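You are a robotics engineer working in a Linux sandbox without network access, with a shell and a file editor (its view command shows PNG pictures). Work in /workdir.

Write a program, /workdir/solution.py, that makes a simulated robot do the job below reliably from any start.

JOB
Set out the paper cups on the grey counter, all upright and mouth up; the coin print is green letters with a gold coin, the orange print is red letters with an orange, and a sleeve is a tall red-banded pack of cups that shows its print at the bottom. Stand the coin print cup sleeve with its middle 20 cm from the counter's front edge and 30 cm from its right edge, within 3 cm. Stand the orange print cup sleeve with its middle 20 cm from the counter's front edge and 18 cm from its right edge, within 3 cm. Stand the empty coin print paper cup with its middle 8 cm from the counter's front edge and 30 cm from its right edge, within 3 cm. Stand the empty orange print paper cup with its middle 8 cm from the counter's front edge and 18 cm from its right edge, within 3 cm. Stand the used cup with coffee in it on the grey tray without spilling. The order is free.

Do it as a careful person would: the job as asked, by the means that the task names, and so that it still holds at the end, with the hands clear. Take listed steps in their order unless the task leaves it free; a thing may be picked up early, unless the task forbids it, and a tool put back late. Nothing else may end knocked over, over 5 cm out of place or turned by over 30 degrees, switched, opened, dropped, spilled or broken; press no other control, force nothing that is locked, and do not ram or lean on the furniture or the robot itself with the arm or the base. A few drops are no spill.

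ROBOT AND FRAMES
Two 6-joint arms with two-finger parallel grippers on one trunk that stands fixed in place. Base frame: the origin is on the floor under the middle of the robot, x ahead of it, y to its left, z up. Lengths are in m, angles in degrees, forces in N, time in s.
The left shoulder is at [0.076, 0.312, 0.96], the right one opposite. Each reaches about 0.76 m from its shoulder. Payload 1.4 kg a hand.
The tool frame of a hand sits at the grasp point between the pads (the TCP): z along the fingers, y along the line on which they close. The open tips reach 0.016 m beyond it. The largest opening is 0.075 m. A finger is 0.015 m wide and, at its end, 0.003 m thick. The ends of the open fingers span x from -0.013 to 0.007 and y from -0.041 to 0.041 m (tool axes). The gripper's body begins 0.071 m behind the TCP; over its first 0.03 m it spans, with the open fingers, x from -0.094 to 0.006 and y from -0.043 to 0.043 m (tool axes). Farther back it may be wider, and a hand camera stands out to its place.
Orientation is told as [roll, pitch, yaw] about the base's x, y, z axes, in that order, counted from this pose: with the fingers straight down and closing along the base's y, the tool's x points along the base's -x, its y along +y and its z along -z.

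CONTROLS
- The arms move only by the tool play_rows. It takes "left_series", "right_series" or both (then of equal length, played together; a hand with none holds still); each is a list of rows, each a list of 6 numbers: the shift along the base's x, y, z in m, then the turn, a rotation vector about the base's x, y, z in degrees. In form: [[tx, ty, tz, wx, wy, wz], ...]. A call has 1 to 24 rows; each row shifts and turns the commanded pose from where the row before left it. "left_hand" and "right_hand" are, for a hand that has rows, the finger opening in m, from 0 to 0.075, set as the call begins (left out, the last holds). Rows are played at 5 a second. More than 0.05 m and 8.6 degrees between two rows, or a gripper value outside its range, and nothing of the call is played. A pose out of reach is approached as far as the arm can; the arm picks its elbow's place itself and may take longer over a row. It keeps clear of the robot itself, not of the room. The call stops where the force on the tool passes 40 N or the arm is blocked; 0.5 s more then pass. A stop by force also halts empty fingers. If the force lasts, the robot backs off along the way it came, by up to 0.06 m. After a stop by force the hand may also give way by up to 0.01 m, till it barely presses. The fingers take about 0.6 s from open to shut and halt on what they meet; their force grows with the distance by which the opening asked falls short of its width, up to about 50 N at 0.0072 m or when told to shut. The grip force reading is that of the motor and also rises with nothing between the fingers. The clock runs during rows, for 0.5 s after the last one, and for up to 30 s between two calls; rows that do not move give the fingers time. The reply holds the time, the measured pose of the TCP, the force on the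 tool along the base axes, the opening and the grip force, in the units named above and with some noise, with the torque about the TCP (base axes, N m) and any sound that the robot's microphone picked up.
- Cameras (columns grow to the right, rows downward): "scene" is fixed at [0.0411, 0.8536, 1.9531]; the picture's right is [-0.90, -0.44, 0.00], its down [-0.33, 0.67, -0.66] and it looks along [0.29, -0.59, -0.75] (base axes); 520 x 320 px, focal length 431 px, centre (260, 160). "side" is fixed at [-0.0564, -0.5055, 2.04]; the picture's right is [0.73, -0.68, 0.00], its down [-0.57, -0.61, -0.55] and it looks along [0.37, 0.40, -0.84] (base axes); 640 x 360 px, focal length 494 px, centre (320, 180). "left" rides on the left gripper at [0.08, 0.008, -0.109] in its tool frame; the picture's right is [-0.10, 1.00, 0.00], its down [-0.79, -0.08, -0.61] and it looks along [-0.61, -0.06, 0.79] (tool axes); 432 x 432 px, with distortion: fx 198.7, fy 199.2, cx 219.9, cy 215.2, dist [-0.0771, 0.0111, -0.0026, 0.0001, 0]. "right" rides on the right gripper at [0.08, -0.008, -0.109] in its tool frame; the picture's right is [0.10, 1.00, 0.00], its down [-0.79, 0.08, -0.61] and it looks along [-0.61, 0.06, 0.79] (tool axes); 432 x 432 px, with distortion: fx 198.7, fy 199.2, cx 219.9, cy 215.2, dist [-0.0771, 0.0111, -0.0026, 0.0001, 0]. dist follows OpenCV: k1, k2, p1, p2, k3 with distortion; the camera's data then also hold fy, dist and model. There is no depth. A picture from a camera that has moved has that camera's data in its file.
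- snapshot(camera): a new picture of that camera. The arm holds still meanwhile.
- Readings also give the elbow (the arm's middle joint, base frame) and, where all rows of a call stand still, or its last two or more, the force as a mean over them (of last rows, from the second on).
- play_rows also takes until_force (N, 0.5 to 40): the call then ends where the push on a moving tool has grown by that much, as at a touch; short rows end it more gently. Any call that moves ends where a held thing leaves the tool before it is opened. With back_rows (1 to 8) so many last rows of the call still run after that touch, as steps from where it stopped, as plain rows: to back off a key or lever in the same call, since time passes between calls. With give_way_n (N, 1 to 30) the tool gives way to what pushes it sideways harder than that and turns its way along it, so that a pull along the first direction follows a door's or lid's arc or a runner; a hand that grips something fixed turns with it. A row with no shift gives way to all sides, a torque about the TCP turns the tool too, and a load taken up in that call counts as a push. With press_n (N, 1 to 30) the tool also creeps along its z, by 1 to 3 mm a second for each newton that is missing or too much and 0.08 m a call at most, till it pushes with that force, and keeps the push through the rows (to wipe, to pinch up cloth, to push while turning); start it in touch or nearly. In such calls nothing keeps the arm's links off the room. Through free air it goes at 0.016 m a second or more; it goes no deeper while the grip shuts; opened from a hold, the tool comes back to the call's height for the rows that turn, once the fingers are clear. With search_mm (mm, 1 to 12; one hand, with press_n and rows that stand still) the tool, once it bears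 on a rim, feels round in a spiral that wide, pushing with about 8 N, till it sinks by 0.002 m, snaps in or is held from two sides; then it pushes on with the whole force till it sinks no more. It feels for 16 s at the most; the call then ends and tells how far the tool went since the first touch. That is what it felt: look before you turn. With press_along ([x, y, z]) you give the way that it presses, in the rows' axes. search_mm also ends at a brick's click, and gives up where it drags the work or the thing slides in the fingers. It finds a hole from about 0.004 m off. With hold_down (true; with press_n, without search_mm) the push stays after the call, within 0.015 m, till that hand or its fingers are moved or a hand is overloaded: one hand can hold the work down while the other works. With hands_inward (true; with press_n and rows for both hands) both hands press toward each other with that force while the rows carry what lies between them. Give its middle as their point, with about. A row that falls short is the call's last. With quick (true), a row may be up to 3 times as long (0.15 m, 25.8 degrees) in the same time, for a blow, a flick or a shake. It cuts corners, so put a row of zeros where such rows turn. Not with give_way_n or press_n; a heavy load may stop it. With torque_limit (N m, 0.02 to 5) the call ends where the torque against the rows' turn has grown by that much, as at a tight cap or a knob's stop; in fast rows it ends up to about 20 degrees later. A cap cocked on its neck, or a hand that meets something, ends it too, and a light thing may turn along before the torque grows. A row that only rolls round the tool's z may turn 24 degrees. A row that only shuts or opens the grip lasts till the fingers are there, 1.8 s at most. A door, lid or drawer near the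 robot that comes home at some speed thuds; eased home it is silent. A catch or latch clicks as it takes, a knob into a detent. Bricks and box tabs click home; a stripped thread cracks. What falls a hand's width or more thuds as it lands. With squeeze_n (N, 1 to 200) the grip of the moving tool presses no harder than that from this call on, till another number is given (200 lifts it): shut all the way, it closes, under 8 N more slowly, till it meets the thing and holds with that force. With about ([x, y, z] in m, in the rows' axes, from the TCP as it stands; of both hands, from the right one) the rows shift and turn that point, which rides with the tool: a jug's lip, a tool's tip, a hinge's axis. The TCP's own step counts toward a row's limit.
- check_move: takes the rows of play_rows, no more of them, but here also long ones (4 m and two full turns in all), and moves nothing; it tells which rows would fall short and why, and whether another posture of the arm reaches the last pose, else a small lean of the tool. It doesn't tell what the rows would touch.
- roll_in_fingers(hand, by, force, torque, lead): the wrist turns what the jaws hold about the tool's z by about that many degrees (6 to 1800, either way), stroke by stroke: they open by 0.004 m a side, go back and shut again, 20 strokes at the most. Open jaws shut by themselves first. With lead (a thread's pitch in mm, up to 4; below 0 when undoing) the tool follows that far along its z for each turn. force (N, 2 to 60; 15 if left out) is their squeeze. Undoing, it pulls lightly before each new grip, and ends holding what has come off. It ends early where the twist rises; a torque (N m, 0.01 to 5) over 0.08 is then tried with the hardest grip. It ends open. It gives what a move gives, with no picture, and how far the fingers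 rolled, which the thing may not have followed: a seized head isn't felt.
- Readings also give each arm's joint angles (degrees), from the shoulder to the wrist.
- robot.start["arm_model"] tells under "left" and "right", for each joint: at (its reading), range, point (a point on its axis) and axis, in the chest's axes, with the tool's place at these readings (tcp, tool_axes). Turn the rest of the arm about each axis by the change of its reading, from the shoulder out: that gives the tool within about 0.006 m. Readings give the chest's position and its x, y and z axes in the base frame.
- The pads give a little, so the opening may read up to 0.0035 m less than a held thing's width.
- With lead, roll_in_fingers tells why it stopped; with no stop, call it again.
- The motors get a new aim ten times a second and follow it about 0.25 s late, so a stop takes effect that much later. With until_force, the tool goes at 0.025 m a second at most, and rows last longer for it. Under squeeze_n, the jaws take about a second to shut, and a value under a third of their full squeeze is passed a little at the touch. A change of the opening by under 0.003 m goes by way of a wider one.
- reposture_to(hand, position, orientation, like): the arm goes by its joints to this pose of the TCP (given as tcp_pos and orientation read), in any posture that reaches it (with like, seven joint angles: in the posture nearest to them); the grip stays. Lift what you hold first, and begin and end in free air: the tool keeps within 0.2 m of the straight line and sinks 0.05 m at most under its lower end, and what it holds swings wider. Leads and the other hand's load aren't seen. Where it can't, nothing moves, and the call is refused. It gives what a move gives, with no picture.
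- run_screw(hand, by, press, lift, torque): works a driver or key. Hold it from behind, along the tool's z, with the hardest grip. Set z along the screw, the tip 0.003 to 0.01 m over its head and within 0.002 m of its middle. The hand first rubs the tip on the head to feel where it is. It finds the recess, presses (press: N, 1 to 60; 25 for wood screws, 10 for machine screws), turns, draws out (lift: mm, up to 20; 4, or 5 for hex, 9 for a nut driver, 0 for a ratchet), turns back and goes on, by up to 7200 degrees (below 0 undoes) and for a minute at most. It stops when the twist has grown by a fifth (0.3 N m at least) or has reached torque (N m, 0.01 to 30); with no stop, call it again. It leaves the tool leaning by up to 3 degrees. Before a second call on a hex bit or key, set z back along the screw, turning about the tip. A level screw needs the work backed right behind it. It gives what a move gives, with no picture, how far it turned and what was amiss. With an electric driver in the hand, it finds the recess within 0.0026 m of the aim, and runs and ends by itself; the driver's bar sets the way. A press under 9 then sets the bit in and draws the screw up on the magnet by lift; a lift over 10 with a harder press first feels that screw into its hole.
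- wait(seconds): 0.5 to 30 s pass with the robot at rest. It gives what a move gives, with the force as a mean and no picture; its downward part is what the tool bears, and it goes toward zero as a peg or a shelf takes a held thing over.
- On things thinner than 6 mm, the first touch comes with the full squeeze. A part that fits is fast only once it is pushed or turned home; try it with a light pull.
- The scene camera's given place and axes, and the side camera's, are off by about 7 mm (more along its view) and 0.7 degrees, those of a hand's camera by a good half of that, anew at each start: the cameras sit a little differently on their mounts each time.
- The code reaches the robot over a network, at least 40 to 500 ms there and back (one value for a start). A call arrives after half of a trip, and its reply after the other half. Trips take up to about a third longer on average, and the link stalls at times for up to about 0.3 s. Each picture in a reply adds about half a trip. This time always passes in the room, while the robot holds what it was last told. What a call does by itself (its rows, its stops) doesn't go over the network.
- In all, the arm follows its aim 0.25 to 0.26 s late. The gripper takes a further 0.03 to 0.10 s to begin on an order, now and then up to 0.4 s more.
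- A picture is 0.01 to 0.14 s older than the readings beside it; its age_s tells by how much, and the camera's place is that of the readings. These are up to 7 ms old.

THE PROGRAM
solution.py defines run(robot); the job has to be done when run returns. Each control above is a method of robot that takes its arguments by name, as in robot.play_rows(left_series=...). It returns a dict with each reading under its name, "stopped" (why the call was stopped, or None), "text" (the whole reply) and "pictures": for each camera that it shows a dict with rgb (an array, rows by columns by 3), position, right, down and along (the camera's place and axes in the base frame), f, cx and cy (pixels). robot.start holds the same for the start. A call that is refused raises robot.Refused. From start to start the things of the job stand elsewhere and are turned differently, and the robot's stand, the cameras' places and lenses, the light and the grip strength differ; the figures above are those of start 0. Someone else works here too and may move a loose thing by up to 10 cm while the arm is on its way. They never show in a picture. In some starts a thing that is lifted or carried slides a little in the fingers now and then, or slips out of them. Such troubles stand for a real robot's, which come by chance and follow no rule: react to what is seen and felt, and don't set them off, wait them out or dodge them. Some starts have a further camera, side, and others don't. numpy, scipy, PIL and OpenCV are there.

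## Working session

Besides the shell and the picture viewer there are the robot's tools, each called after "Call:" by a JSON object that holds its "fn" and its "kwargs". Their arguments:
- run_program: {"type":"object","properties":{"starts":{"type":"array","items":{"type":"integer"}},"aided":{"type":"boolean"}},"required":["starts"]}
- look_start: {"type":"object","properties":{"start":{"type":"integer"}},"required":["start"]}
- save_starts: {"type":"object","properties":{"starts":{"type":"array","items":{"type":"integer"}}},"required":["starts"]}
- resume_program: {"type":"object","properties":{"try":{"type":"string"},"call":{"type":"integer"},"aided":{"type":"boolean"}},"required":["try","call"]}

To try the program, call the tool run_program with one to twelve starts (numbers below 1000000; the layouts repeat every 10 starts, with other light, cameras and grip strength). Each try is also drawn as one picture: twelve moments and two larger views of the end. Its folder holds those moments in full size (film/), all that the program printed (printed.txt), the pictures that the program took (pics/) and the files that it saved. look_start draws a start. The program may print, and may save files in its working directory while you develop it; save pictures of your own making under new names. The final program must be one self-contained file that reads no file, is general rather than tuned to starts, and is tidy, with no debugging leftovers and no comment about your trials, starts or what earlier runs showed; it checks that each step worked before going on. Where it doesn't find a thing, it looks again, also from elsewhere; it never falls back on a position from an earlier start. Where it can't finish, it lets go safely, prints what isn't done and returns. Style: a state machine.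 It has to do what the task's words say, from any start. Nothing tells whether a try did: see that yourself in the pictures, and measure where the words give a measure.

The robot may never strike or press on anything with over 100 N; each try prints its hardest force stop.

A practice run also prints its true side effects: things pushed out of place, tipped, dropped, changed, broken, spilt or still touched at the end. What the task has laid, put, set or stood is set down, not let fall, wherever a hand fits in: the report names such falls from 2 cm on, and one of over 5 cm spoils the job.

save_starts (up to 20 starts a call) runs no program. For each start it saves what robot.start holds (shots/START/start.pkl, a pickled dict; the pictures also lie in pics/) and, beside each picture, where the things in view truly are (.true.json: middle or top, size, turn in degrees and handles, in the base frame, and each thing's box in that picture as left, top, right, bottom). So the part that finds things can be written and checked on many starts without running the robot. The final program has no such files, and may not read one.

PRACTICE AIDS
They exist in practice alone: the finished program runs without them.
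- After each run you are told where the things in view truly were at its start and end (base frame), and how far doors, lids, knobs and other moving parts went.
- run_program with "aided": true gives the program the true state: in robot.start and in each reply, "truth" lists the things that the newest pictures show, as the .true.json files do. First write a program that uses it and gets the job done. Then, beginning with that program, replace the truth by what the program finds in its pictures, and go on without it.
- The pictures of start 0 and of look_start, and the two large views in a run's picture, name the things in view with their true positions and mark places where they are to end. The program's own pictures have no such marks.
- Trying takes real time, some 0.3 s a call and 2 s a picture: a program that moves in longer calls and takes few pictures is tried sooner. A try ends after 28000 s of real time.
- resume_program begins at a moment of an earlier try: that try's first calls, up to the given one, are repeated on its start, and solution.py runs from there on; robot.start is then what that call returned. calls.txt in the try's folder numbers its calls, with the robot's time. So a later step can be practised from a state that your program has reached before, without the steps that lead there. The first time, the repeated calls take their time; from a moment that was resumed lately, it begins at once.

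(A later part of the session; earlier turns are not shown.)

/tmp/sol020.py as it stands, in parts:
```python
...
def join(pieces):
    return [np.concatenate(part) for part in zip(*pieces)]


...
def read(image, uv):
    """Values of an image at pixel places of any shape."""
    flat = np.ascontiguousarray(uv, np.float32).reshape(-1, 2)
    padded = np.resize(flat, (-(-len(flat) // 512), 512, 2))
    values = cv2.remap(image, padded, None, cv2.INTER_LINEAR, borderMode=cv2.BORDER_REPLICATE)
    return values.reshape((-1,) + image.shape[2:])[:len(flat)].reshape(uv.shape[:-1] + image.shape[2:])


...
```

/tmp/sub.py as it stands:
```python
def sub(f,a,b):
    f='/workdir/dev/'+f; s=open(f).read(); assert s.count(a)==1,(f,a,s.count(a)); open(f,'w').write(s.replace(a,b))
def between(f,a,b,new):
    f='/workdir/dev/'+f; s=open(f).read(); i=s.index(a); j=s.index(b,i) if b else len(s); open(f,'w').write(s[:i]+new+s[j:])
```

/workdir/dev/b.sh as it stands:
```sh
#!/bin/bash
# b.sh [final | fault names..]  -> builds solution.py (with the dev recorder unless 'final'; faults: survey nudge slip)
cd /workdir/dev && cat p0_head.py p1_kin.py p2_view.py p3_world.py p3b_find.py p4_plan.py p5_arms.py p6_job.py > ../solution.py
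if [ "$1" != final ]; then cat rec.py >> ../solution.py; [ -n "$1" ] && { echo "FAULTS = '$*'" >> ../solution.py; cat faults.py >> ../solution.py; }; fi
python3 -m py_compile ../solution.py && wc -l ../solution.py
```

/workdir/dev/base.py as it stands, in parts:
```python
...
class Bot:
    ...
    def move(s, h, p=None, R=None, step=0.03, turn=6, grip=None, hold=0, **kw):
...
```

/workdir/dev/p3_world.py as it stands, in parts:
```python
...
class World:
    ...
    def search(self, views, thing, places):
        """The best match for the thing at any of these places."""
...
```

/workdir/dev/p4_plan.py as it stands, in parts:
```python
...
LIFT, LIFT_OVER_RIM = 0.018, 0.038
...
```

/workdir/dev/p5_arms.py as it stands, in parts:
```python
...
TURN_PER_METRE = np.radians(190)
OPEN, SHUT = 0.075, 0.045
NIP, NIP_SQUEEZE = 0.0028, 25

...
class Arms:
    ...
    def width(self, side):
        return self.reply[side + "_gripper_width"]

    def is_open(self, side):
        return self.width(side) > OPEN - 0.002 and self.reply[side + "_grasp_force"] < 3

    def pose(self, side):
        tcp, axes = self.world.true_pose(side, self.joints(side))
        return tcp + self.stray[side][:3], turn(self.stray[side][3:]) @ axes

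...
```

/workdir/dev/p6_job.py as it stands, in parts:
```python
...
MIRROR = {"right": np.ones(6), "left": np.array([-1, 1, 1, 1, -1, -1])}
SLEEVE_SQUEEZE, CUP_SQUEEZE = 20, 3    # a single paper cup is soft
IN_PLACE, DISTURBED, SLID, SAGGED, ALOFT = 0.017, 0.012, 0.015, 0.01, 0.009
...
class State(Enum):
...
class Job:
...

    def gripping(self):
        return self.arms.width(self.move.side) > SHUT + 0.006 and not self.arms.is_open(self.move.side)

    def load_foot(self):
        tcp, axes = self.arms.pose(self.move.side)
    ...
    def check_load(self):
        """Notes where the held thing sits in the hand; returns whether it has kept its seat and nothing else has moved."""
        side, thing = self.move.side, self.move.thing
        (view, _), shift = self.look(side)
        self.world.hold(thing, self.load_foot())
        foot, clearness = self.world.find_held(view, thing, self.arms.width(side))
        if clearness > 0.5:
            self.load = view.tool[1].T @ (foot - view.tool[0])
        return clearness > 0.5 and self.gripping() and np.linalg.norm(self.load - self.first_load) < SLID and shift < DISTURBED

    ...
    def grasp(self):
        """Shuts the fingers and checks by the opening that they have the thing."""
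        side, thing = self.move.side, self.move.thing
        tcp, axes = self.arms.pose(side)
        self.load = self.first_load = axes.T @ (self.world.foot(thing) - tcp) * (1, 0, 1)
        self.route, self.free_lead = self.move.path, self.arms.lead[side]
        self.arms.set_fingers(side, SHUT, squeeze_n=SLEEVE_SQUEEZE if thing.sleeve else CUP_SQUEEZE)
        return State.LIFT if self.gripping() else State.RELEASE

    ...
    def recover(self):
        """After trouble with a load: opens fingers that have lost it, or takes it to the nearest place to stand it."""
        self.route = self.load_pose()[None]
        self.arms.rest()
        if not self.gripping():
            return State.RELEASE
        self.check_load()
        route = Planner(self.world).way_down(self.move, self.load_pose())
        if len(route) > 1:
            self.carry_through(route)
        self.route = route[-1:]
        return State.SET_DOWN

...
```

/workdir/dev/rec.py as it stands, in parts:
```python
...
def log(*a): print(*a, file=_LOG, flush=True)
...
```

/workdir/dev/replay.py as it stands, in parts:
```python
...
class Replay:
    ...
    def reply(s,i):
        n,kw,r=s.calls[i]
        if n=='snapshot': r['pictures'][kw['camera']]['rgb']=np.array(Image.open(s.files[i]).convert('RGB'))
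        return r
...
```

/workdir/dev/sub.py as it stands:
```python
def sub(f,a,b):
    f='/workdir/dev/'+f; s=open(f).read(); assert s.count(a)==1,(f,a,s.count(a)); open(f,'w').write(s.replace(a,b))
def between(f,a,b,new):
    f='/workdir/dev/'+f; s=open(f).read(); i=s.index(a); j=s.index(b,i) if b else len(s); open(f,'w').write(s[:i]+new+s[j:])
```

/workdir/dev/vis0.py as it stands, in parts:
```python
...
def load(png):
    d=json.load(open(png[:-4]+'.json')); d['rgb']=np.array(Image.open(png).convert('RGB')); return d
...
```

```bash
cd /workdir && for s in 55 58 63; do echo "#### $s"; n=$(grep -n "RECOVER" runs/026_start$s/log.txt | cut -d: -f1); grep MOVE <(head -$n runs/026_start$s/log.txt) | tail -1; sed -n "$((n-12)),$((n+22))p" runs/026_start$s/log.txt | cut -c1-200; done
```

```text
#### 55
   MOVE used cup left dip 32 head [ -7.5 -52.5] to [0.615 0.175] n 13 cost 15.0
== -> GRASP t=99.7 call 76 real 183
== -> LIFT t=103.2 call 77 real 189
   width 0.0629 2.2
   line l off [-0.2 -0.1 -1.1] [ 0.2  0.4 -0.1] lead [-0.1 -0.5  0.  -0.9  0.4 -0. ] w 0.0573 5.8 F [1.3, -1.2, -2.1]
      weak/shifted orange sleeve q 0.90 sight 0.78 [0. 3.]
      weak/shifted coin sleeve q 0.95 sight 0.80 [-1.5  1.5]
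      weak/shifted orange sleeve q 0.90 sight 0.78 [0. 3.]
      weak/shifted coin sleeve q 0.95 sight 0.80 [-1.5  1.5]
   look #42 left stray [ 0.1 -0.8 -1.2] [ 0.3  0.1 -0.2] os:0.58/0.78 oc:1.00/0.79
   look #43 scene stray [-0.1 -0.1  0. ] [-0.  0. -0.] os:0.78/0.75 cs:0.80/0.73 cc:0.34/0.82 oc:0.15/0.86 counter:0.79/0.87
      target err [2.4 0.4] z 24.5 tilt 2 miss 
   held: moved by [  0.5  -0.1 -11.7] foot z 23.1 clear 0.94
== -> RECOVER t=106.7 call 81 real 204
      weak/shifted orange sleeve q 0.90 sight 0.78 [ 3. -3.]
      weak/shifted coin sleeve q 0.92 sight 0.77 [-1.5  1.5]
      weak/shifted orange sleeve q 0.90 sight 0.78 [ 3. -3.]
      weak/shifted coin sleeve q 0.92 sight 0.77 [-1.5  1.5]
   look #44 left stray [ 1.8 -1.6 -2. ] [ 0.1  0.1 -0.4] os:0.58/0.80 cs:0.10/0.85 oc:1.00/0.78
   look #45 scene stray [-0.1 -0.1  0. ] [-0.  0. -0.] os:0.78/0.75 cs:0.77/0.73 cc:0.34/0.81 oc:0.15/0.86 counter:0.79/0.87
      target err [3.3 0.5] z 25.5 tilt 2 miss 
   held: moved by [0. 0. 0.] foot z 22.6 clear 0.94
== -> SET_DOWN t=109.2 call 84 real 215
   line l off [-2.3  0.2 -4. ] [ 0.4  0.6 -0. ] lead [-0.  -0.5 -0.2 -1.1  0.4 -0. ] w 0.0573 5.4 F [7.8, -6.6, 0.3]
   line l off [ 0.4 -0.1  2.2] [-0.2 -0.1  0. ] lead [-0.1 -0.5 -0.1 -1.2  0.4  0. ] w 0.0573 4.7 F [10.1, -8.5, 0.6]
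== -> RELEASE t=112.8 call 86 real 224
   width 0.0573 4.7
== -> WITHDRAW t=115.9 call 87 real 230
   width 0.075 0.1
   line l off [ 0.3 -1.4  1.1] [ 0.3 -0.1 -0.2] lead [ 0.  -0.2  0.1 -0.2  0.1 -0.1] w 0.075 0.0 F [5.8, -3.7, 0.7]
   line l off [-0.  -0.  -0.2] [ 0.3 -0.1 -0.1] lead [ 0.1 -0.2  0.1 -0.1  0.  -0.3] w 0.075 0.0 F [6.5, -4.7, 1.2]
   line l off [-0.9  0.2 -1.1] [0.  0.3 0.2] lead [ 0.1 -0.2  0.1 -0.3 -0.1 -0.1] w 0.075 0.1 F [4.8, -3.6, 0.4]
   look #46 left stray [ 1.9  2.  -0.4] [ 0.4  0.3 -0. ] os:0.85/0.79 cs:0.45/0.77 uc:1.00/0.74 oc:0.92/0.79
   look #47 scene stray [-0. -0.  0.] [-0.  0.  0.] os:1.00/0.76 cs:1.00/0.76 cc:0.18/0.85 uc:0.34/0.84 oc:0.90/0.83 counter:0.74/0.87
      target err [4.7 0.2] z -0.5 tilt 0 miss [-59.2   3.5  22.2]
== -> RETREAT t=121.0 call 92 real 242
#### 58
   MOVE used cup left dip 45 head [-45. -45.] to [0.533 0.215] n 15 cost 8.0
      weak/shifted orange sleeve q 0.63 sight 0.54 [0.  1.5]
   look #38 left stray [ 0.5 -0.4 -1. ] [ 0.2  0.1 -0. ] cs:0.22/0.80 cc:0.55/0.77 uc:0.81/0.80 counter:0.10/0.82
   look #39 scene stray [ 0.1 -0.1  0.1] [-0. -0.  0.] os:0.54/0.63 cs:0.89/0.69 cc:0.31/0.87 uc:0.15/0.75 oc:0.15/0.59 counter:0.20/0.78
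      target err [3.4 2.5] z -0.5 tilt 0 miss [ 1.1  0.7 -0.2]
== -> GRASP t=95.0 call 74 real 175
== -> LIFT t=98.9 call 75 real 181
   width 0.0607 2.2
   line l off [ 0.2  0.2 -2. ] [0.2 0.1 0.1] lead [-0.1 -0.8  0.4 -1.1  0.  -0. ] w 0.063 1.9 F [3.9, -1.9, -0.6]
   look #40 left stray [ 0.8 -2.3 -1.8] [0.5 0.1 0. ] os:0.23/0.76 cs:0.22/0.78 cc:0.55/0.76 counter:0.11/0.86
   look #41 scene stray [ 0.1  0.1 -0. ] [-0. -0.  0.] os:0.34/0.50 cs:0.84/0.72 cc:0.21/0.87 counter:0.23/0.79
      target err [ 0.5 11.7] z 26.5 tilt 12 miss 
   held: moved by [ 2.8 -8.1 -6.8] foot z 28.0 clear 0.86
== -> RECOVER t=102.6 call 79 real 199
   look #42 left stray [ 0.2 -2.7 -1.7] [ 0.4  0.1 -0.1] os:0.23/0.76 cs:0.28/0.74 cc:0.55/0.76 counter:0.11/0.86
   look #43 scene stray [ 0.1  0.  -0. ] [-0. -0.  0.] os:0.34/0.52 cs:0.85/0.73 cc:0.21/0.87 counter:0.23/0.79
      target err [5.2 2.8] z 26.5 tilt 12 miss 
   held: moved by [-1.1 -0.   1.2] foot z 28.3 clear 0.81
== -> SET_DOWN t=105.0 call 82 real 210
   line l off [-1.8 -1.1 -3.7] [ 0.3  0.4 -0.1] lead [-0.1 -0.8  0.  -1.1 -0.  -0.1] w 0.063 1.8 F [7.1, -4.3, 0.6]
   line l off [3.  0.2 7. ] [-0.8 -1.2 -0.1] lead [-0.1 -0.5 -0.  -0.6  0.1 -0.1] w 0.063 2.1 F [6.9, -3.9, 1.1]
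   line l off [3.8 0.5 6.1] [-0.8 -1.4 -0.1] lead [-0.  -0.2 -0.2  0.3  0.2 -0. ] w 0.063 2.3 F [1.5, -1.3, 2.2]
   line l off [2.5 0.8 6. ] [-0.5 -1.   0. ] lead [-0.   0.1 -0.2  0.7  0.2 -0. ] w 0.063 1.5 F [-6.7, 2.1, -0.7]
      weak/shifted orange sleeve q 0.67 sight 0.55 [0.  1.5]
      weak/shifted orange sleeve q 0.67 sight 0.55 [0.  1.5]
   look #44 left stray [-0.4 -2.4 -0. ] [ 0.2  0.3 -0.5] os:0.14/0.75 cs:0.25/0.74 cc:0.58/0.81 counter:0.10/0.86
   look #45 scene stray [ 0.  -0.   0.1] [-0. -0.  0.] os:0.55/0.62 cs:0.91/0.71 cc:0.18/0.87 oc:0.18/0.63 counter:0.23/0.78
      target err [7.7 1.1] z 4.5 tilt 11 miss 
   held: moved by [ 9.1 -7.5  0.5] foot z 5.4 clear 0.84
== -> RELEASE t=111.5 call 88 real 231
   width 0.063 1.5
== -> WITHDRAW t=114.8 call 89 real 246
   width 0.0752 0.0
   line l off [-0.4 -1.2 -0.7] [ 0.  -0.2 -0.2] lead [-0.  -0.2 -0.  -0.2 -0.1  0. ] w 0.0752 0.1 F [5.4, -2.9, 0.4]
   line l off [ 1.3 -0.5  0. ] [ 0.  -0.1 -0. ] lead [ 0.1 -0.3  0.1 -0.2 -0.1  0. ] w 0.0752 0.1 F [5.0, -3.4, 0.6]
   line l off [-0.8 -0.   0.3] [ 0.2 -0.1  0.1] lead [ 0.1 -0.1 -0.1 -0.1 -0.3  0. ] w 0.0752 0.0 F [9.1, -4.8, 1.4]
#### 63
   MOVE used cup left dip 45 head [-15.    7.5] to [0.595 0.216] n 14 cost 8.8
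   look #41 scene stray [-0.  0.  0.] [0. 0. 0.] os:1.00/0.75 cs:1.00/0.73 cc:1.00/0.81 oc:1.00/0.82 counter:0.96/0.86
      target err [1.  2.3] z -0.5 tilt 0 miss [ 0.8 -0.5  1.2]
== -> GRASP t=104.0 call 76 real 202
== -> LIFT t=107.7 call 77 real 207
   width 0.0627 1.9
   line l off [-3.1  0.6 -2.1] [ 0.5  0.7 -0.1] lead [ 0.1 -0.2 -0.8 -0.3 -0.1 -0. ] w 0.0588 4.2 F [0.1, -0.2, -2.0]
      weak/shifted coin sleeve q 0.88 sight 1.00 [0. 0.]
      weak/shifted coin sleeve q 0.88 sight 1.00 [0. 0.]
   look #42 left stray [ 0.9  0.  -1.2] [ 0.3  0.2 -0. ] os:0.81/0.74 oc:0.31/0.73 counter:0.10/0.86
   look #43 scene stray [0. 0. 0.] [ 0. -0.  0.] os:1.00/0.74 cs:1.00/0.73 cc:1.00/0.81 oc:1.00/0.82 counter:0.96/0.86
      target err [-1.   0.1] z 26.5 tilt 2 miss 
   held: moved by [ 0.9  1.6 -8. ] foot z 26.6 clear 0.87
== -> RECOVER t=111.2 call 81 real 218
      weak/shifted orange sleeve q 0.94 sight 1.00 [-3.  0.]
      weak/shifted coin sleeve q 0.90 sight 1.00 [ 0.  -1.5]
      weak/shifted coin sleeve q 0.90 sight 1.00 [ 0.  -1.5]
      weak/shifted orange sleeve q 0.94 sight 1.00 [-3.  0.]
   look #44 left stray [ 0.8 -0.1 -1. ] [ 0.3  0.1 -0. ] os:0.81/0.74 oc:0.32/0.72 counter:0.10/0.86
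   look #45 scene stray [-0.  0.  0.] [ 0. -0.  0.] os:1.00/0.75 cs:1.00/0.72 cc:1.00/0.81 oc:1.00/0.83 counter:0.96/0.86
      target err [0.9 3.6] z 26.5 tilt 2 miss 
   held: moved by [-0.5  0.1  0. ] foot z 27.1 clear 0.88
== -> SET_DOWN t=113.8 call 84 real 224
   line l off [-0.9  1.6 -0.4] [0.2 0.3 0.2] lead [ 0.1 -0.2 -0.8 -0.6 -0.1  0. ] w 0.0588 4.0 F [8.5, -3.8, 1.1]
   line l off [ 1.8 -1.6  4.1] [-0.2 -0.3 -0.1] lead [ 0.1 -0.3 -0.2 -0.9 -0.1  0. ] w 0.0588 4.0 F [0.9, -0.9, 0.6]
   line l off [2.2 0.1 4.1] [-0.5 -0.8  0.1] lead [ 0.1 -0.1 -0.3 -0.4 -0.1  0.1] w 0.0588 4.3 F [5.4, -3.8, 1.1]
   line l off [ 2.9 -1.5  3.3] [-0.4 -0.7  0.1] lead [ 0.2 -0.1 -0.  -0.2 -0.2  0.1] w 0.0588 4.5 F [-7.4, 5.4, -1.5]
== -> RELEASE t=120.4 call 88 real 237
   width 0.0588 4.5
== -> WITHDRAW t=123.7 call 89 real 246
   width 0.0745 0.1
   line l off [-0.9  1.6  0.2] [ 0.3  0.5 -0.1] lead [ 0.1 -0.2  0.3 -0.4 -0.  -0.1] w 0.0745 0.2 F [10.0, -6.9, 0.8]
   line l off [ 0.1  0.2 -1.5] [ 0.1  0.3 -0.1] lead [ 0.  -0.4  0.4 -0.5  0.1 -0.2] w 0.0745 0.1 F [8.4, -5.0, 1.3]
   line l off [ 0.1 -0.6  0.2] [-0.4 -0.1  0.1] lead [ 0.  -0.3  0.2 -0.3  0.1 -0. ] w 0.0745 0.0 F [6.2, -2.5, 0.6]
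      weak/shifted orange sleeve q 0.95 sight 1.00 [-3.  0.]
      weak/shifted coin sleeve q 0.91 sight 1.00 [0. 0.]
```

```bash
cd /workdir && cat > dev/cupstat.py <<'E'
import sys,re
for d in sys.argv[1:]:
    try: L=open(d+'/log.txt').read().split('\n')
    except: continue
    cur=None;out=[]
    for l in L:
        if 'MOVE' in l:
            cur=dict(name=' '.join(l.split()[1:6]),w=[],t=[],s=[],rec=0,held=False); out.append(cur)
        if cur is None: continue
        if '-> LIFT' in l: cur['held']=True
        if '-> WITHDRAW' in l: cur['held']=False
        if 'RECOVER' in l: cur['rec']+=1
        if cur['held']:
            m=re.search(r'width ([\d.]+) ([\d.]+)',l) or re.search(r' w ([\d.]+) ([\d.]+) F',l)
            if m: cur['w'].append('%.0f/%.0f'%(float(m[1])*1000,float(m[2])))
            m=re.search(r'tilt (\d+)',l)
            if m: cur['t'].append(int(m[1]))
            m=re.search(r'moved by \[(.*?)\]',l)
            if m: cur['s'].append(round(float(m[1].split()[2])))
    for c in out:
        if 'cup' in c['name']: print(d[5:],c['name'],'w',c['w'][:3],c['w'][-1:],'tilt',c['t'],'dz',c['s'],'REC'*c['rec'])
E
python3 dev/cupstat.py runs/019* runs/020* runs/021* runs/026* | grep used
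```

```text
019_start31 used cup left dip 45 w ['59/3', '59/3'] ['59/3'] tilt [1, 1, 1] dz [-1, 1, 1, 0] 
019_start32 used cup left dip 45 w ['58/4', '58/4'] ['58/4'] tilt [1, 0, 0] dz [-2, -1, -1, 0] 
019_start34 used cup left dip 32 w ['63/2', '63/2', '63/2'] ['63/2'] tilt [1, 1, 1, 1] dz [0, 1, 1, 0, 1] 
019_start38 used cup left dip 45 w ['61/3', '62/2'] ['62/2'] tilt [0, 0, 0, 0] dz [0, 0, 0, 2, 0] 
019_start39 used cup left dip 45 w ['63/1', '58/4'] ['58/4'] tilt [1, 1, 1] dz [-6, -1, -1, -1] 
019_start41 used cup left dip 45 w ['59/3', '59/4'] ['59/4'] tilt [1, 4, 4] dz [0, -5, -1, -1] 
019_start49 used cup left dip 45 w ['58/4', '58/4'] ['58/4'] tilt [0, 0, 0] dz [-1, 2, -1, -2] 
020_start40 used cup left dip 45 w ['61/3', '61/2'] ['61/2'] tilt [0, 1, 0, 0] dz [0, -1, -1, -2, -2] 
020_start43 used cup left dip 45 w ['59/3', '56/4'] ['56/4'] tilt [1, 0, 0] dz [-1, 1, -1, 0] 
020_start44 used cup left dip 32 w ['61/3', '61/3', '61/3'] ['61/3'] tilt [0, 1, 1, 1] dz [0, 0, -1, -1, 0] 
020_start46 used cup left dip 45 w ['63/2', '58/5'] ['58/5'] tilt [1, 1] dz [-7, -1] REC
020_start46 used cup left dip 45 w ['58/4', '58/4'] ['58/4'] tilt [1, 1, 1] dz [-1, -1, -1, -1] 
020_start47 used cup left dip 45 w ['63/2', '58/5'] ['58/5'] tilt [1, 1, 1] dz [-3, 0, 0, 0] 
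021_start42 used cup left dip 45 w ['72/18', '72/17'] ['72/17'] tilt [2, 2, 2] dz [2, 0, -1] 
021_start42 used cup left dip 45 w ['62/2', '62/2'] ['62/2'] tilt [0, 0, 0] dz [0, 0, 0, 0, 0] 
021_start45 used cup left dip 32 w ['63/2', '63/2'] ['63/2'] tilt [0, 0, 0] dz [-1, 2, 1, 2] 
021_start48 used cup left dip 45 w ['62/2', '62/2'] ['62/2'] tilt [0, 0, 1, 1] dz [0, 1, -1, 0, -3] 
021_start50 used cup left dip 45 w ['59/4', '59/4'] ['59/4'] tilt [1, 0] dz [1, -1] 
021_start50 used cup left dip 45 w ['61/3', '61/3'] ['61/3'] tilt [1, 1, 1, 1, 1] dz [-1, 0, -1, -1, -1, -2] 
021_start53 used cup left dip 45 w ['63/2', '56/5', '56/4'] ['56/4'] tilt [0, 1, 1, 1] dz [0, -6, 0, 0] 
021_start53 used cup left dip 45 w ['60/2', '59/3', '57/4'] ['57/3'] tilt [4, 4, 0, 1, 1] dz [-4, 0, 0, 1, 0, -1] REC
026_start52 used cup left dip 45 w ['58/4', '59/4', '59/4'] ['59/3'] tilt [2, 3, 3] dz [-4, 0, 0, -1, 0] 
026_start55 used cup left dip 32 w ['63/2', '57/6', '57/5'] ['57/5'] tilt [2, 2] dz [-12, 0] REC
026_start55 used cup left dip 32 w ['63/2', '63/1', '63/2'] ['63/2'] tilt [0, 1, 1] dz [6, 0, -7, 0] 
026_start57 used cup left dip 45 w ['58/4', '58/4', '58/5'] ['58/4'] tilt [0, 3, 3] dz [-2, -2, -1, -1, -1] 
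026_start58 used cup left dip 45 w ['61/2', '63/2', '63/2'] ['63/2'] tilt [12, 12, 11] dz [-7, 1, 0] REC
026_start58 used cup left dip 45 w ['59/3', '59/4', '59/3'] ['59/3'] tilt [0, 1, 0, 0] dz [-1, 1, 1, -2, 0] 
026_start59 used cup left dip 45 w ['62/2', '62/2', '62/2'] ['62/3'] tilt [0, 1, 1] dz [-1, 1, 0, 1] 
026_start60 used cup left dip 45 w ['59/6', '58/5', '55/11'] ['54/6'] tilt [1, 1, 1, 1, 1] dz [0, -8, 0, -1, -1, 0] 
026_start61 used cup left dip 45 w ['61/2', '61/2', '61/2'] ['61/2'] tilt [0, 0, 0] dz [1, 0, 1, 0] 
026_start63 used cup left dip 45 w ['63/2', '59/4', '59/4'] ['59/4'] tilt [2, 2] dz [-8, 0] REC
026_start63 used cup left dip 45 w ['58/4', '59/4', '59/4'] ['59/4'] tilt [1, 0, 0] dz [0, -1, 0, -1] 
```

```bash
cd /workdir && cat dev/widths.py; python3 dev/cupstat.py runs/013* runs/015* runs/019* runs/020* runs/021* runs/026* | grep -E "'5[0-6]/" | cut -c1-170; python3 dev/cupstat.py runs/013* runs/015* runs/019* runs/020* runs/021* runs/026* | wc -l
```

```text
import sys,pickle,re
for d in sys.argv[1:]:
    try: st,calls=pickle.load(open(d+'/rec.pkl','rb'))
    except Exception as e: continue
    moves=re.findall(r'MOVE (\w+ \w+) (\w+) dip (\d+)',open(d+'/log.txt').read())
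    print(d); cur=None; out=[]
    for i,(n,kw,r) in enumerate(calls):
        if n!='play_rows': continue
        for s in ('left','right'):
            if kw.get(s+'_hand')==0.045: cur=s; out=['#%d %s sq%s'%(i+1,s[0],kw.get('squeeze_n'))]
        if cur: out.append('%.1f/%.1f'%(1000*r[cur+'_gripper_width'],r[cur+'_grasp_force']))
        if cur and kw.get(cur+'_hand')==0.075: print('   ',' '.join(out[:4]),'..',' '.join(out[-2:])); cur=None
015_start25 coin cup right dip 45 w ['58/13', '56/6'] ['56/6'] tilt [0, 0, 1] dz [-1, 1, -2] 
015_start27 coin cup right dip 45 w ['55/6', '55/6'] ['55/6'] tilt [0, 0, 0] dz [0, -1, 0] 
015_start33 used cup left dip 45 w ['63/1', '56/6'] ['56/6'] tilt [1, 1] dz [-9, 0] REC
020_start43 used cup left dip 45 w ['59/3', '56/4'] ['56/4'] tilt [1, 0, 0] dz [-1, 1, -1, 0] 
021_start51 orange cup right dip 45 w ['58/4', '56/5'] ['56/5'] tilt [1, 3] dz [-2, -6] 
021_start53 used cup left dip 45 w ['63/2', '56/5', '56/4'] ['56/4'] tilt [0, 1, 1, 1] dz [0, -6, 0, 0] 
026_start60 used cup left dip 45 w ['59/6', '58/5', '55/11'] ['54/6'] tilt [1, 1, 1, 1, 1] dz [0, -8, 0, -1, -1, 0] 
169
```

```bash
cd /workdir && python3 - <<'E'
import pickle
st,calls=pickle.load(open('runs/026_start60/rec.pkl','rb'))
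for i,(n,kw,r) in enumerate(calls[45:75],46):
    print(i,n,{k:v for k,v in kw.items() if 'series' not in k},r['time_s'],r.get('left_gripper_width'),r.get('left_grasp_force'),r.get('left_tcp_pos'),r.get('heard'))
E
```

```text
46 play_rows {} 62.2 0.0537 6.1 [0.5315, 0.1101, 0.9944] NoneTraceback (most recent call last):
  File "<stdin>", line 4, in <module>
KeyError: 'time_s'
```

```bash
cd /workdir && python3 - <<'E'
import pickle
st,calls=pickle.load(open('runs/026_start60/rec.pkl','rb'))
for i,(n,kw,r) in enumerate(calls[30:70],31):
    if n=='play_rows': print(i,n,{k:v for k,v in kw.items() if 'series' not in k},r['time_s'],r.get('left_gripper_width'),r.get('left_grasp_force'),r.get('left_tcp_pos'),r.get('heard'))
E
python3 dev/widths.py runs/026* | cut -c1-120
```

```text
33 play_rows {} 47.5 0.0747 0.1 [0.518, 0.0594, 0.9505] None
34 play_rows {} 48.9 0.0747 0.0 [0.5205, 0.0476, 0.9503] None
35 play_rows {} 50.5 0.0747 0.1 [0.5257, 0.0352, 0.9506] None
38 play_rows {'left_hand': 0.045, 'squeeze_n': 3} 53.9 0.0587 5.9 [0.5276, 0.0333, 0.9513] None
39 play_rows {} 55.5 0.0583 4.4 [0.5259, 0.0345, 0.9809] None
40 play_rows {} 56.6 0.0583 4.7 [0.5279, 0.0347, 0.9897] None
43 play_rows {} 60.2 0.055 11.2 [0.5311, 0.1107, 0.982] None
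46 play_rows {} 62.2 0.0537 6.1 [0.5315, 0.1101, 0.9944] None
49 play_rows {} 64.5 0.0537 5.8 [0.5358, 0.1722, 0.9939] None
52 play_rows {} 66.8 0.0537 6.3 [0.5343, 0.2361, 0.9903] None
55 play_rows {} 69.7 0.0537 6.4 [0.5405, 0.289, 0.9971] None
58 play_rows {} 71.7 0.0537 6.4 [0.5413, 0.2881, 0.9728] None
59 play_rows {} 73.5 0.0537 6.3 [0.5423, 0.2874, 0.9626] None
60 play_rows {'left_hand': 0.075} 75.6 0.0746 0.0 [0.5431, 0.2874, 0.9612] None
61 play_rows {} 77.0 0.0746 0.1 [0.5359, 0.2943, 0.9582] None
62 play_rows {} 78.8 0.0746 0.0 [0.5256, 0.3095, 0.9638] None
63 play_rows {} 80.5 0.0746 0.0 [0.5049, 0.3356, 0.9702] None
66 play_rows {} 84.6 0.0746 0.1 [0.2274, 0.315, 1.1322] None
70 play_rows {} 89.6 0.0746 0.0 [0.2274, 0.3148, 1.1321] None
runs/026_start52
    #38 r sq3 58.3/3.7 58.3/3.5 58.3/3.4 .. 58.3/4.0 74.8/0.0
    #77 l sq3 58.2/3.7 59.1/3.3 59.1/3.8 .. 59.1/3.4 74.7/0.0
    #123 r sq3 61.2/3.3 61.2/3.6 61.2/3.1 .. 61.2/3.5 75.2/0.0
    #171 r sq20 71.8/16.4 71.8/17.1 71.8/16.8 .. 71.5/16.0 75.2/0.0
    #215 l sq20 70.1/17.0 70.1/16.8 70.1/16.7 .. 70.1/16.2 75.0/0.1
runs/026_start55
    #38 r sq3 60.8/2.8 60.8/2.8 60.8/3.1 .. 60.8/2.3 74.6/0.2
    #77 l sq3 62.9/2.2 57.4/5.4 57.3/5.8 .. 57.3/4.7 75.0/0.1
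    #114 l sq3 63.1/1.6 62.6/2.3 62.6/1.4 .. 62.6/2.0 74.8/0.0
    #157 r sq3 60.2/4.0 60.2/3.6 60.2/4.1 .. 60.2/3.9 75.0/0.0
    #205 r sq20 71.7/19.7 71.7/19.6 71.7/19.3 .. 71.7/19.2 74.8/0.1
    #252 r sq20 70.7/18.1 70.7/17.2 70.7/17.2 .. 70.7/17.6 74.9/0.0
runs/026_start57
    #38 r sq3 59.3/3.4 59.6/3.6 59.6/2.9 .. 59.2/3.0 75.0/0.1
    #77 l sq3 58.5/4.0 58.5/4.4 58.5/3.6 .. 58.3/3.7 75.0/0.1
    #124 r sq3 61.7/2.3 61.7/2.1 61.7/2.3 .. 61.7/2.0 74.7/0.0
    #172 r sq20 72.0/17.3 72.0/16.7 72.0/16.6 .. 72.0/16.3 74.8/0.0
    #216 r sq20 71.1/16.2 71.1/16.0 71.1/16.5 .. 71.1/16.1 75.1/0.1
runs/026_start58
    #38 r sq3 59.0/3.6 59.0/3.5 59.0/3.1 .. 59.0/3.5 74.9/0.1
    #75 l sq3 60.7/2.2 63.0/1.0 63.0/1.9 .. 63.0/1.5 75.2/0.0
    #116 l sq3 59.0/3.4 59.0/3.1 59.0/3.5 .. 59.0/2.9 74.9/0.0
    #162 r sq3 58.4/3.4 58.5/4.1 58.5/3.5 .. 58.5/3.2 74.7/0.2
    #204 r sq20 72.3/15.9 72.3/15.4 72.4/15.6 .. 72.4/15.4 74.8/0.0
    #245 l sq20 71.7/16.0 71.7/15.9 71.7/16.1 .. 71.7/16.0 75.1/0.1
runs/026_start59
    #38 r sq3 59.1/2.7 59.1/3.5 59.1/2.9 .. 59.1/3.4 75.4/0.0
    #77 r sq3 58.5/4.4 58.5/4.7 58.5/4.5 .. 58.5/4.7 74.9/0.0
    #122 l sq3 61.7/2.3 61.7/2.8 61.7/2.3 .. 61.7/2.6 74.7/0.1
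    #165 r sq20 72.0/16.1 72.0/15.5 72.0/16.2 .. 72.2/16.7 74.9/0.1
    #210 r sq20 72.6/15.6 72.6/16.5 72.6/16.3 .. 72.6/16.1 72.6/16.6
runs/026_start60
    #38 l sq3 58.7/5.9 58.3/4.4 58.3/4.7 .. 53.7/6.3 74.6/0.0
    #87 r sq3 61.0/2.8 61.0/2.7 61.0/3.3 .. 61.0/2.7 74.9/0.2
    #129 r sq20 71.4/16.7 71.4/16.7 71.4/16.8 .. 71.4/16.4 74.8/0.1
    #169 l sq20 71.9/18.9 71.9/19.1 71.9/18.9 .. 70.9/18.4 75.1/0.0
    #209 l sq3 58.5/4.3 58.5/4.1 58.7/3.9 .. 58.4/3.9 75.3/0.0
runs/026_start61
    #38 l sq3 59.0/2.9 59.1/3.5 59.1/3.8 .. 59.1/3.3 74.7/0.1
    #77 l sq3 61.2/2.5 61.2/2.1 61.2/2.1 .. 61.2/2.3 74.7/0.0
    #120 r sq3 59.2/3.4 59.2/2.7 59.2/3.1 .. 59.2/3.3 75.1/0.0
    #159 r sq20 72.4/16.5 72.4/16.1 72.4/16.7 .. 72.4/16.4 72.4/16.1
    #200 l sq20 72.4/16.2 72.4/15.8 72.4/15.8 .. 72.4/16.2 72.4/15.7
runs/026_start63
    #38 r sq3 60.7/2.9 60.7/2.8 60.7/2.6 .. 60.8/2.7 75.1/0.1
    #77 l sq3 62.7/1.9 58.8/4.0 58.8/4.2 .. 58.8/4.5 74.5/0.1
    #116 l sq3 58.5/4.4 58.6/3.3 58.6/3.5 .. 58.6/3.9 74.6/0.1
    #159 r sq3 60.8/3.0 60.8/2.9 60.8/3.2 .. 60.8/2.5 75.0/0.0
    #204 r sq20 72.0/17.3 72.0/16.9 72.0/17.0 .. 72.0/17.1 75.0/0.1
    #245 r sq20 71.5/18.8 71.5/19.0 71.5/19.4 .. 71.5/18.1 75.0/0.0
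```

```bash
cd /workdir/dev && python3 - <<'E'
from sub import *
sub('p5_arms.py', "OPEN, SHUT = 0.075, 0.045\n", "OPEN, SHUT = 0.075, 0.052   # shut no farther than this, the fingers cannot crush a cup\n")
sub('p5_arms.py', '''    def pose(self, side):
''', '''    def is_holding(self, side):
        return not self.is_open(side) and (self.width(side) > SHUT + 0.003 or self.reply[side + "_grasp_force"] > 3)

    def pose(self, side):
''')
sub('p6_job.py', '''    def gripping(self):
        return self.arms.width(self.move.side) > SHUT + 0.006 and not self.arms.is_open(self.move.side)

''', '')
sub('p6_job.py', "return clearness > 0.5 and self.gripping() and np.linalg.norm(self.load - self.first_load) < SLID and shift < DISTURBED",
 "seated = clearness > 0.5 and np.linalg.norm(self.load - self.first_load) < SLID\n        return seated and self.arms.is_holding(side) and shift < DISTURBED")
sub('p6_job.py', "return State.LIFT if self.gripping() else", "return State.LIFT if self.arms.is_holding(side) else")
sub('p6_job.py', "if not self.gripping():", "if not self.arms.is_holding(self.move.side):")
sub('p6_job.py', "SLEEVE_SQUEEZE, CUP_SQUEEZE = 20, 3 ", "SLEEVE_SQUEEZE, CUP_SQUEEZE = 20, 4 ")
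E
grep -n gripping *.py; sed -i 's/==0.045/in (0.045,0.052)/; s/_hand.)in/_hand'"'"') in/' widths.py; grep -n 0.052 widths.py; ./b.sh slip
```

```text
last_015.py:1379:    def gripping(self):
last_015.py:1402:        return clearness > 0.5 and self.gripping() and np.linalg.norm(self.load - self.first_load) < SLID and shift < DISTURBED
last_015.py:1493:        return State.LIFT if self.gripping() else State.RELEASE
last_015.py:1516:        if not self.gripping():
last_019.py:1423:    def gripping(self):
last_019.py:1446:        return clearness > 0.5 and self.gripping() and np.linalg.norm(self.load - self.first_load) < SLID and shift < DISTURBED
last_019.py:1536:        return State.LIFT if self.gripping() else State.RELEASE
last_019.py:1559:        if not self.gripping():
10:            if kw.get(s+'_hand') in (0.045,0.052): cur=s; out=['#%d %s sq%s'%(i+1,s[0],kw.get('squeeze_n'))]
1775 ../solution.py
```

Call:
{"fn": "run_program", "kwargs": {"starts": [64,65,66,67,68,69], "aided": true}}

```text
start 64: the program ran to its end; ended at 428 s after 331 calls; force stops 0; side effects: cup tipped; spilled 89 ml or g; spilled 20 ml, which were soaked up; something was spilt; picture: runs/027_start64/film.png
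truly, at the start (base frame, m): 
truly, at the end (base frame, m): orange print paper cup middle [0.524, 0.116, 0.935], turned -102.0 degrees; tray top [0.559, 0.225, 0.904], turned 2.0 degrees; orange print paper cup middle [0.378, -0.249, 0.939], turned -133.0 degrees; service counter top [0.43, 0.34, 0.9], turned -90.0 degrees; coin print paper cup middle [0.38, -0.129, 0.939], turned 109.0 degrees; coin print cup sleeve middle [0.502, -0.128, 1.002], turned -32.0 degrees; orange print cup sleeve middle [0.498, -0.248, 1.005], turned -129.0 degrees; sorting tray middle [0.559, 0.225, 0.911], turned 2.0 degrees; microfibre cloth middle [0.46, 0.569, 0.903], its own corners [[0.295, 0.739, 0.903], [0.293, 0.415, 0.903], [0.616, 0.407, 0.903], [0.618, 0.729, 0.905]], 100% lying open
truly, parts that move: right stock cupboard door turns from 0 (shut) to 108 (open) degrees: 0 at the start, 0 to 0 on the way, 0 at the end; light switch rocker turns from -7 (shut) to 7 (open) degrees: 7 at the start, 7 to 7 on the way, 7 at the end
CARRY was cut short: fault: slipped
CARRY was cut short: fault: slipped
All five things stand in their places.

start 65: the program ran to its end; ended at 755 s after 570 calls; force stops 0; side effects: cup broken; picture: runs/027_start65/film.png
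truly, at the start (base frame, m): 
truly, at the end (base frame, m): orange print paper cup middle [0.609, 0.164, 0.943], turned -133.0 degrees; tray top [0.656, 0.21, 0.904], turned 0.0 degrees; orange print paper cup middle [0.667, -0.163, 0.939], turned 126.0 degrees; service counter top [0.43, 0.34, 0.9], turned -90.0 degrees; coin print paper cup middle [0.381, -0.127, 0.939], turned -167.0 degrees; coin print cup sleeve middle [0.709, -0.06, 1.002], turned 17.0 degrees; orange print cup sleeve middle [0.65, -0.303, 1.005], turned 1.0 degrees; microfibre cloth middle [0.46, 0.569, 0.903], its own corners [[0.295, 0.739, 0.903], [0.293, 0.415, 0.904], [0.616, 0.407, 0.903], [0.618, 0.729, 0.905]], 100% lying open
truly, parts that move: right stock cupboard door turns from 0 (shut) to 108 (open) degrees: 0 at the start, 0 to 0 on the way, 0 at the end; light switch rocker turns from -7 (shut) to 7 (open) degrees: 7 at the start, 7 to 7 on the way, 7 at the end
CARRY was cut short: fault: slipped
LIFT was cut short: stopped in row 5 (right hand): the held thing left the tool; the commanded pose is now the measured one
GRASP was cut short: stopped in row 7 (right hand): the held thing left the tool; the commanded pose is now the measured one
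GRASP was cut short: stopped in row 7 (right hand): the held thing left the tool; the commanded pose is now the measured one
GRASP was cut short: stopped in row 6 (right hand): the held thing left the tool; the commanded pose is now the measured one
GRASP was cut short: stopped in row 7 (right hand): the held thing left the tool; the commanded pose is now the measured one
GRASP was cut short: stopped in row 7 (right hand): the held thing left the tool; the commanded pose is now the measured one
GRASP was cut short: stopped in row 7 (right hand): the held thing left the tool; the commanded pose is now the measured one
GRASP was cut short: stopped in row 7 (right hand): the held thing left the tool; the commanded pose is now the measured one
SET_DOWN was cut short: stopped in row 1 (right hand): the held thing left the tool; the commanded pose is now the measured one
GRASP was cut short: stopped in row 7 (right hand): the held thing left the tool; the commanded pose is now the measured one
GRASP was cut short: stopped in row 7 (right hand): the held thing left the tool; the commanded pose is now the measured one
GRASP was cut short: stopped in row 6 (right hand): the held thing left the tool; the commanded pose is now the measured one
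GRASP was cut short: stopped in row 5 (right hand): the held thing left the tool; the commanded pose is now the measured one
Not done: the orange sleeve is not in its place, the coin sleeve is not in its place, the orange cup is not in its place.

start 66: the program ran to its end; ended at 538 s after 381 calls; force stops 0; side effects: none; picture: runs/027_start66/film.png
truly, at the start (base frame, m): orange print paper cup middle [0.591, 0.28, 0.939], turned -90.0 degrees; tray top [0.603, 0.529, 0.904], turned 2.0 degrees; orange print paper cup middle [0.703, 0.093, 0.939], turned -169.0 degrees; service counter top [0.43, 0.64, 0.9], turned -90.0 degrees; coin print paper cup middle [0.477, 0.264, 0.939], turned -96.0 degrees; coin print cup sleeve middle [0.714, 0.229, 1.002], turned 165.0 degrees; orange print cup sleeve middle [0.675, -0.059, 1.005], turned -6.0 degrees; sorting tray middle [0.603, 0.529, 0.911], turned 2.0 degrees
truly, at the end (base frame, m): orange print paper cup middle [0.518, 0.472, 0.943], turned -74.0 degrees; tray top [0.603, 0.529, 0.904], turned 2.0 degrees; orange print paper cup middle [0.38, 0.051, 0.939], turned 177.0 degrees; service counter top [0.43, 0.64, 0.9], turned -90.0 degrees; coin print paper cup middle [0.38, 0.166, 0.939], turned -60.0 degrees; coin print cup sleeve middle [0.5, 0.171, 1.002], turned 167.0 degrees; orange print cup sleeve middle [0.497, 0.049, 1.005], turned 46.0 degrees
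truly, parts that move: light switch rocker turns from -7 (shut) to 7 (open) degrees: 7 at the start, 7 to 7 on the way, 7 at the end; right stock cupboard door turns from 0 (shut) to 108 (open) degrees: 0 at the start, 0 to 0 on the way, 0 at the end
CARRY was cut short: fault: slipped
CARRY was cut short: fault: slipped
All five things stand in their places.

start 67: the program ran to its end; ended at 371 s after 314 calls; force stops 0; side effects: none; picture: runs/027_start67/film.png
truly, at the start (base frame, m): orange print paper cup middle [0.604, -0.02, 0.939], turned -90.0 degrees; tray top [0.61, 0.221, 0.904], turned 180.0 degrees; orange print paper cup middle [0.686, -0.166, 0.939], turned -103.0 degrees; service counter top [0.43, 0.34, 0.9], turned -90.0 degrees; coin print paper cup middle [0.452, -0.018, 0.939], turned 77.0 degrees; coin print cup sleeve middle [0.705, -0.063, 1.002], turned 15.0 degrees; orange print cup sleeve middle [0.658, -0.3, 1.005], turned -148.0 degrees; microfibre cloth middle [0.46, 0.569, 0.903], its own corners [[0.295, 0.739, 0.903], [0.293, 0.415, 0.904], [0.616, 0.407, 0.903], [0.618, 0.729, 0.905]], 100% lying open
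truly, at the end (base frame, m): orange print paper cup middle [0.523, 0.171, 0.943], turned -127.0 degrees; tray top [0.61, 0.221, 0.904], turned 180.0 degrees; orange print paper cup middle [0.381, -0.249, 0.939], turned -85.0 degrees; service counter top [0.43, 0.34, 0.9], turned -90.0 degrees; coin print paper cup middle [0.384, -0.133, 0.939], turned 77.0 degrees; coin print cup sleeve middle [0.502, -0.13, 1.002], turned 65.0 degrees; orange print cup sleeve middle [0.497, -0.247, 1.005], turned -148.0 degrees; microfibre cloth middle [0.46, 0.569, 0.903], its own corners [[0.295, 0.739, 0.903], [0.293, 0.415, 0.904], [0.616, 0.407, 0.903], [0.618, 0.729, 0.905]], 100% lying open
truly, parts that move: right stock cupboard door turns from 0 (shut) to 108 (open) degrees: 0 at the start, 0 to 0 on the way, 0 at the end; light switch rocker turns from -7 (shut) to 7 (open) degrees: 7 at the start, 7 to 7 on the way, 7 at the end
CARRY was cut short: fault: slipped
CARRY was cut short: fault: slipped
All five things stand in their places.

start 68: the program ran to its end; ended at 343 s after 307 calls; force stops 0; side effects: none; picture: runs/027_start68/film.png
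truly, at the start (base frame, m): orange print paper cup middle [0.551, -0.011, 0.939], turned 81.0 degrees; tray top [0.523, 0.257, 0.904], turned 3.0 degrees; orange print paper cup middle [0.635, -0.159, 0.939], turned 59.0 degrees; service counter top [0.48, 0.39, 0.9], turned -90.0 degrees; coin print paper cup middle [0.448, -0.01, 0.939], turned 101.0 degrees; coin print cup sleeve middle [0.675, -0.031, 1.002], turned 48.0 degrees; orange print cup sleeve middle [0.607, -0.303, 1.005], turned -96.0 degrees; microfibre cloth middle [0.51, 0.619, 0.903], its own corners [[0.345, 0.789, 0.903], [0.343, 0.465, 0.904], [0.666, 0.457, 0.903], [0.668, 0.779, 0.905]], 100% lying open; sorting tray middle [0.523, 0.257, 0.911], turned 3.0 degrees; right stock cupboard door middle [0.394, -0.134, 0.51], turned to 0.0 degrees (shut 0.0, open 108.0); ink pad middle [0.76, -0.301, 0.908], turned -90.0 degrees
truly, at the end (base frame, m): orange print paper cup middle [0.527, 0.217, 0.943], turned 81.0 degrees; tray top [0.523, 0.257, 0.904], turned 3.0 degrees; orange print paper cup middle [0.431, -0.199, 0.939], turned 80.0 degrees; service counter top [0.48, 0.39, 0.9], turned -90.0 degrees; coin print paper cup middle [0.431, -0.082, 0.939], turned 103.0 degrees; coin print cup sleeve middle [0.547, -0.087, 1.002], turned 16.0 degrees; orange print cup sleeve middle [0.548, -0.199, 1.005], turned -74.0 degrees; sorting tray middle [0.523, 0.257, 0.911], turned 3.0 degrees
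truly, parts that move: right stock cupboard door turns from 0 (shut) to 108 (open) degrees: 0 at the start, 0 to 0 on the way, 0 at the end; light switch rocker turns from -7 (shut) to 7 (open) degrees: 7 at the start, 7 to 7 on the way, 7 at the end
CARRY was cut short: fault: slipped
CARRY was cut short: fault: slipped
All five things stand in their places.

start 69: the program ran to its end; ended at 368 s after 308 calls; force stops 0; side effects: none; picture: runs/027_start69/film.png
truly, at the start (base frame, m): orange print paper cup middle [0.586, 0.02, 0.939], turned -140.0 degrees; tray top [0.568, 0.264, 0.904], turned -175.0 degrees; orange print paper cup middle [0.66, -0.11, 0.939], turned 108.0 degrees; service counter top [0.48, 0.39, 0.9], turned -90.0 degrees; coin print paper cup middle [0.435, 0.01, 0.939], turned 142.0 degrees; coin print cup sleeve middle [0.703, -0.01, 1.002], turned -90.0 degrees; orange print cup sleeve middle [0.635, -0.26, 1.005], turned 171.0 degrees; microfibre cloth middle [0.51, 0.619, 0.903], its own corners [[0.345, 0.789, 0.903], [0.343, 0.465, 0.904], [0.666, 0.457, 0.903], [0.668, 0.779, 0.905]], 100% lying open; sorting tray middle [0.568, 0.264, 0.911], turned -175.0 degrees; right stock cupboard door middle [0.394, -0.134, 0.51], turned to 0.0 degrees (shut 0.0, open 108.0)
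truly, at the end (base frame, m): orange print paper cup middle [0.521, 0.214, 0.943], turned -176.0 degrees; tray top [0.568, 0.264, 0.904], turned -175.0 degrees; orange print paper cup middle [0.433, -0.2, 0.939], turned 123.0 degrees; service counter top [0.48, 0.39, 0.9], turned -90.0 degrees; coin print paper cup middle [0.432, -0.082, 0.939], turned 141.0 degrees; coin print cup sleeve middle [0.551, -0.075, 1.002], turned -64.0 degrees; orange print cup sleeve middle [0.551, -0.199, 1.005], turned -176.0 degrees; sorting tray middle [0.568, 0.264, 0.911], turned -175.0 degrees
truly, parts that move: right stock cupboard door turns from 0 (shut) to 108 (open) degrees: 0 at the start, 0 to 0 on the way, 0 at the end; light switch rocker turns from -7 (shut) to 7 (open) degrees: 7 at the start, 7 to 7 on the way, 7 at the end
CARRY was cut short: fault: slipped
CARRY was cut short: fault: slipped
All five things stand in their places.
```

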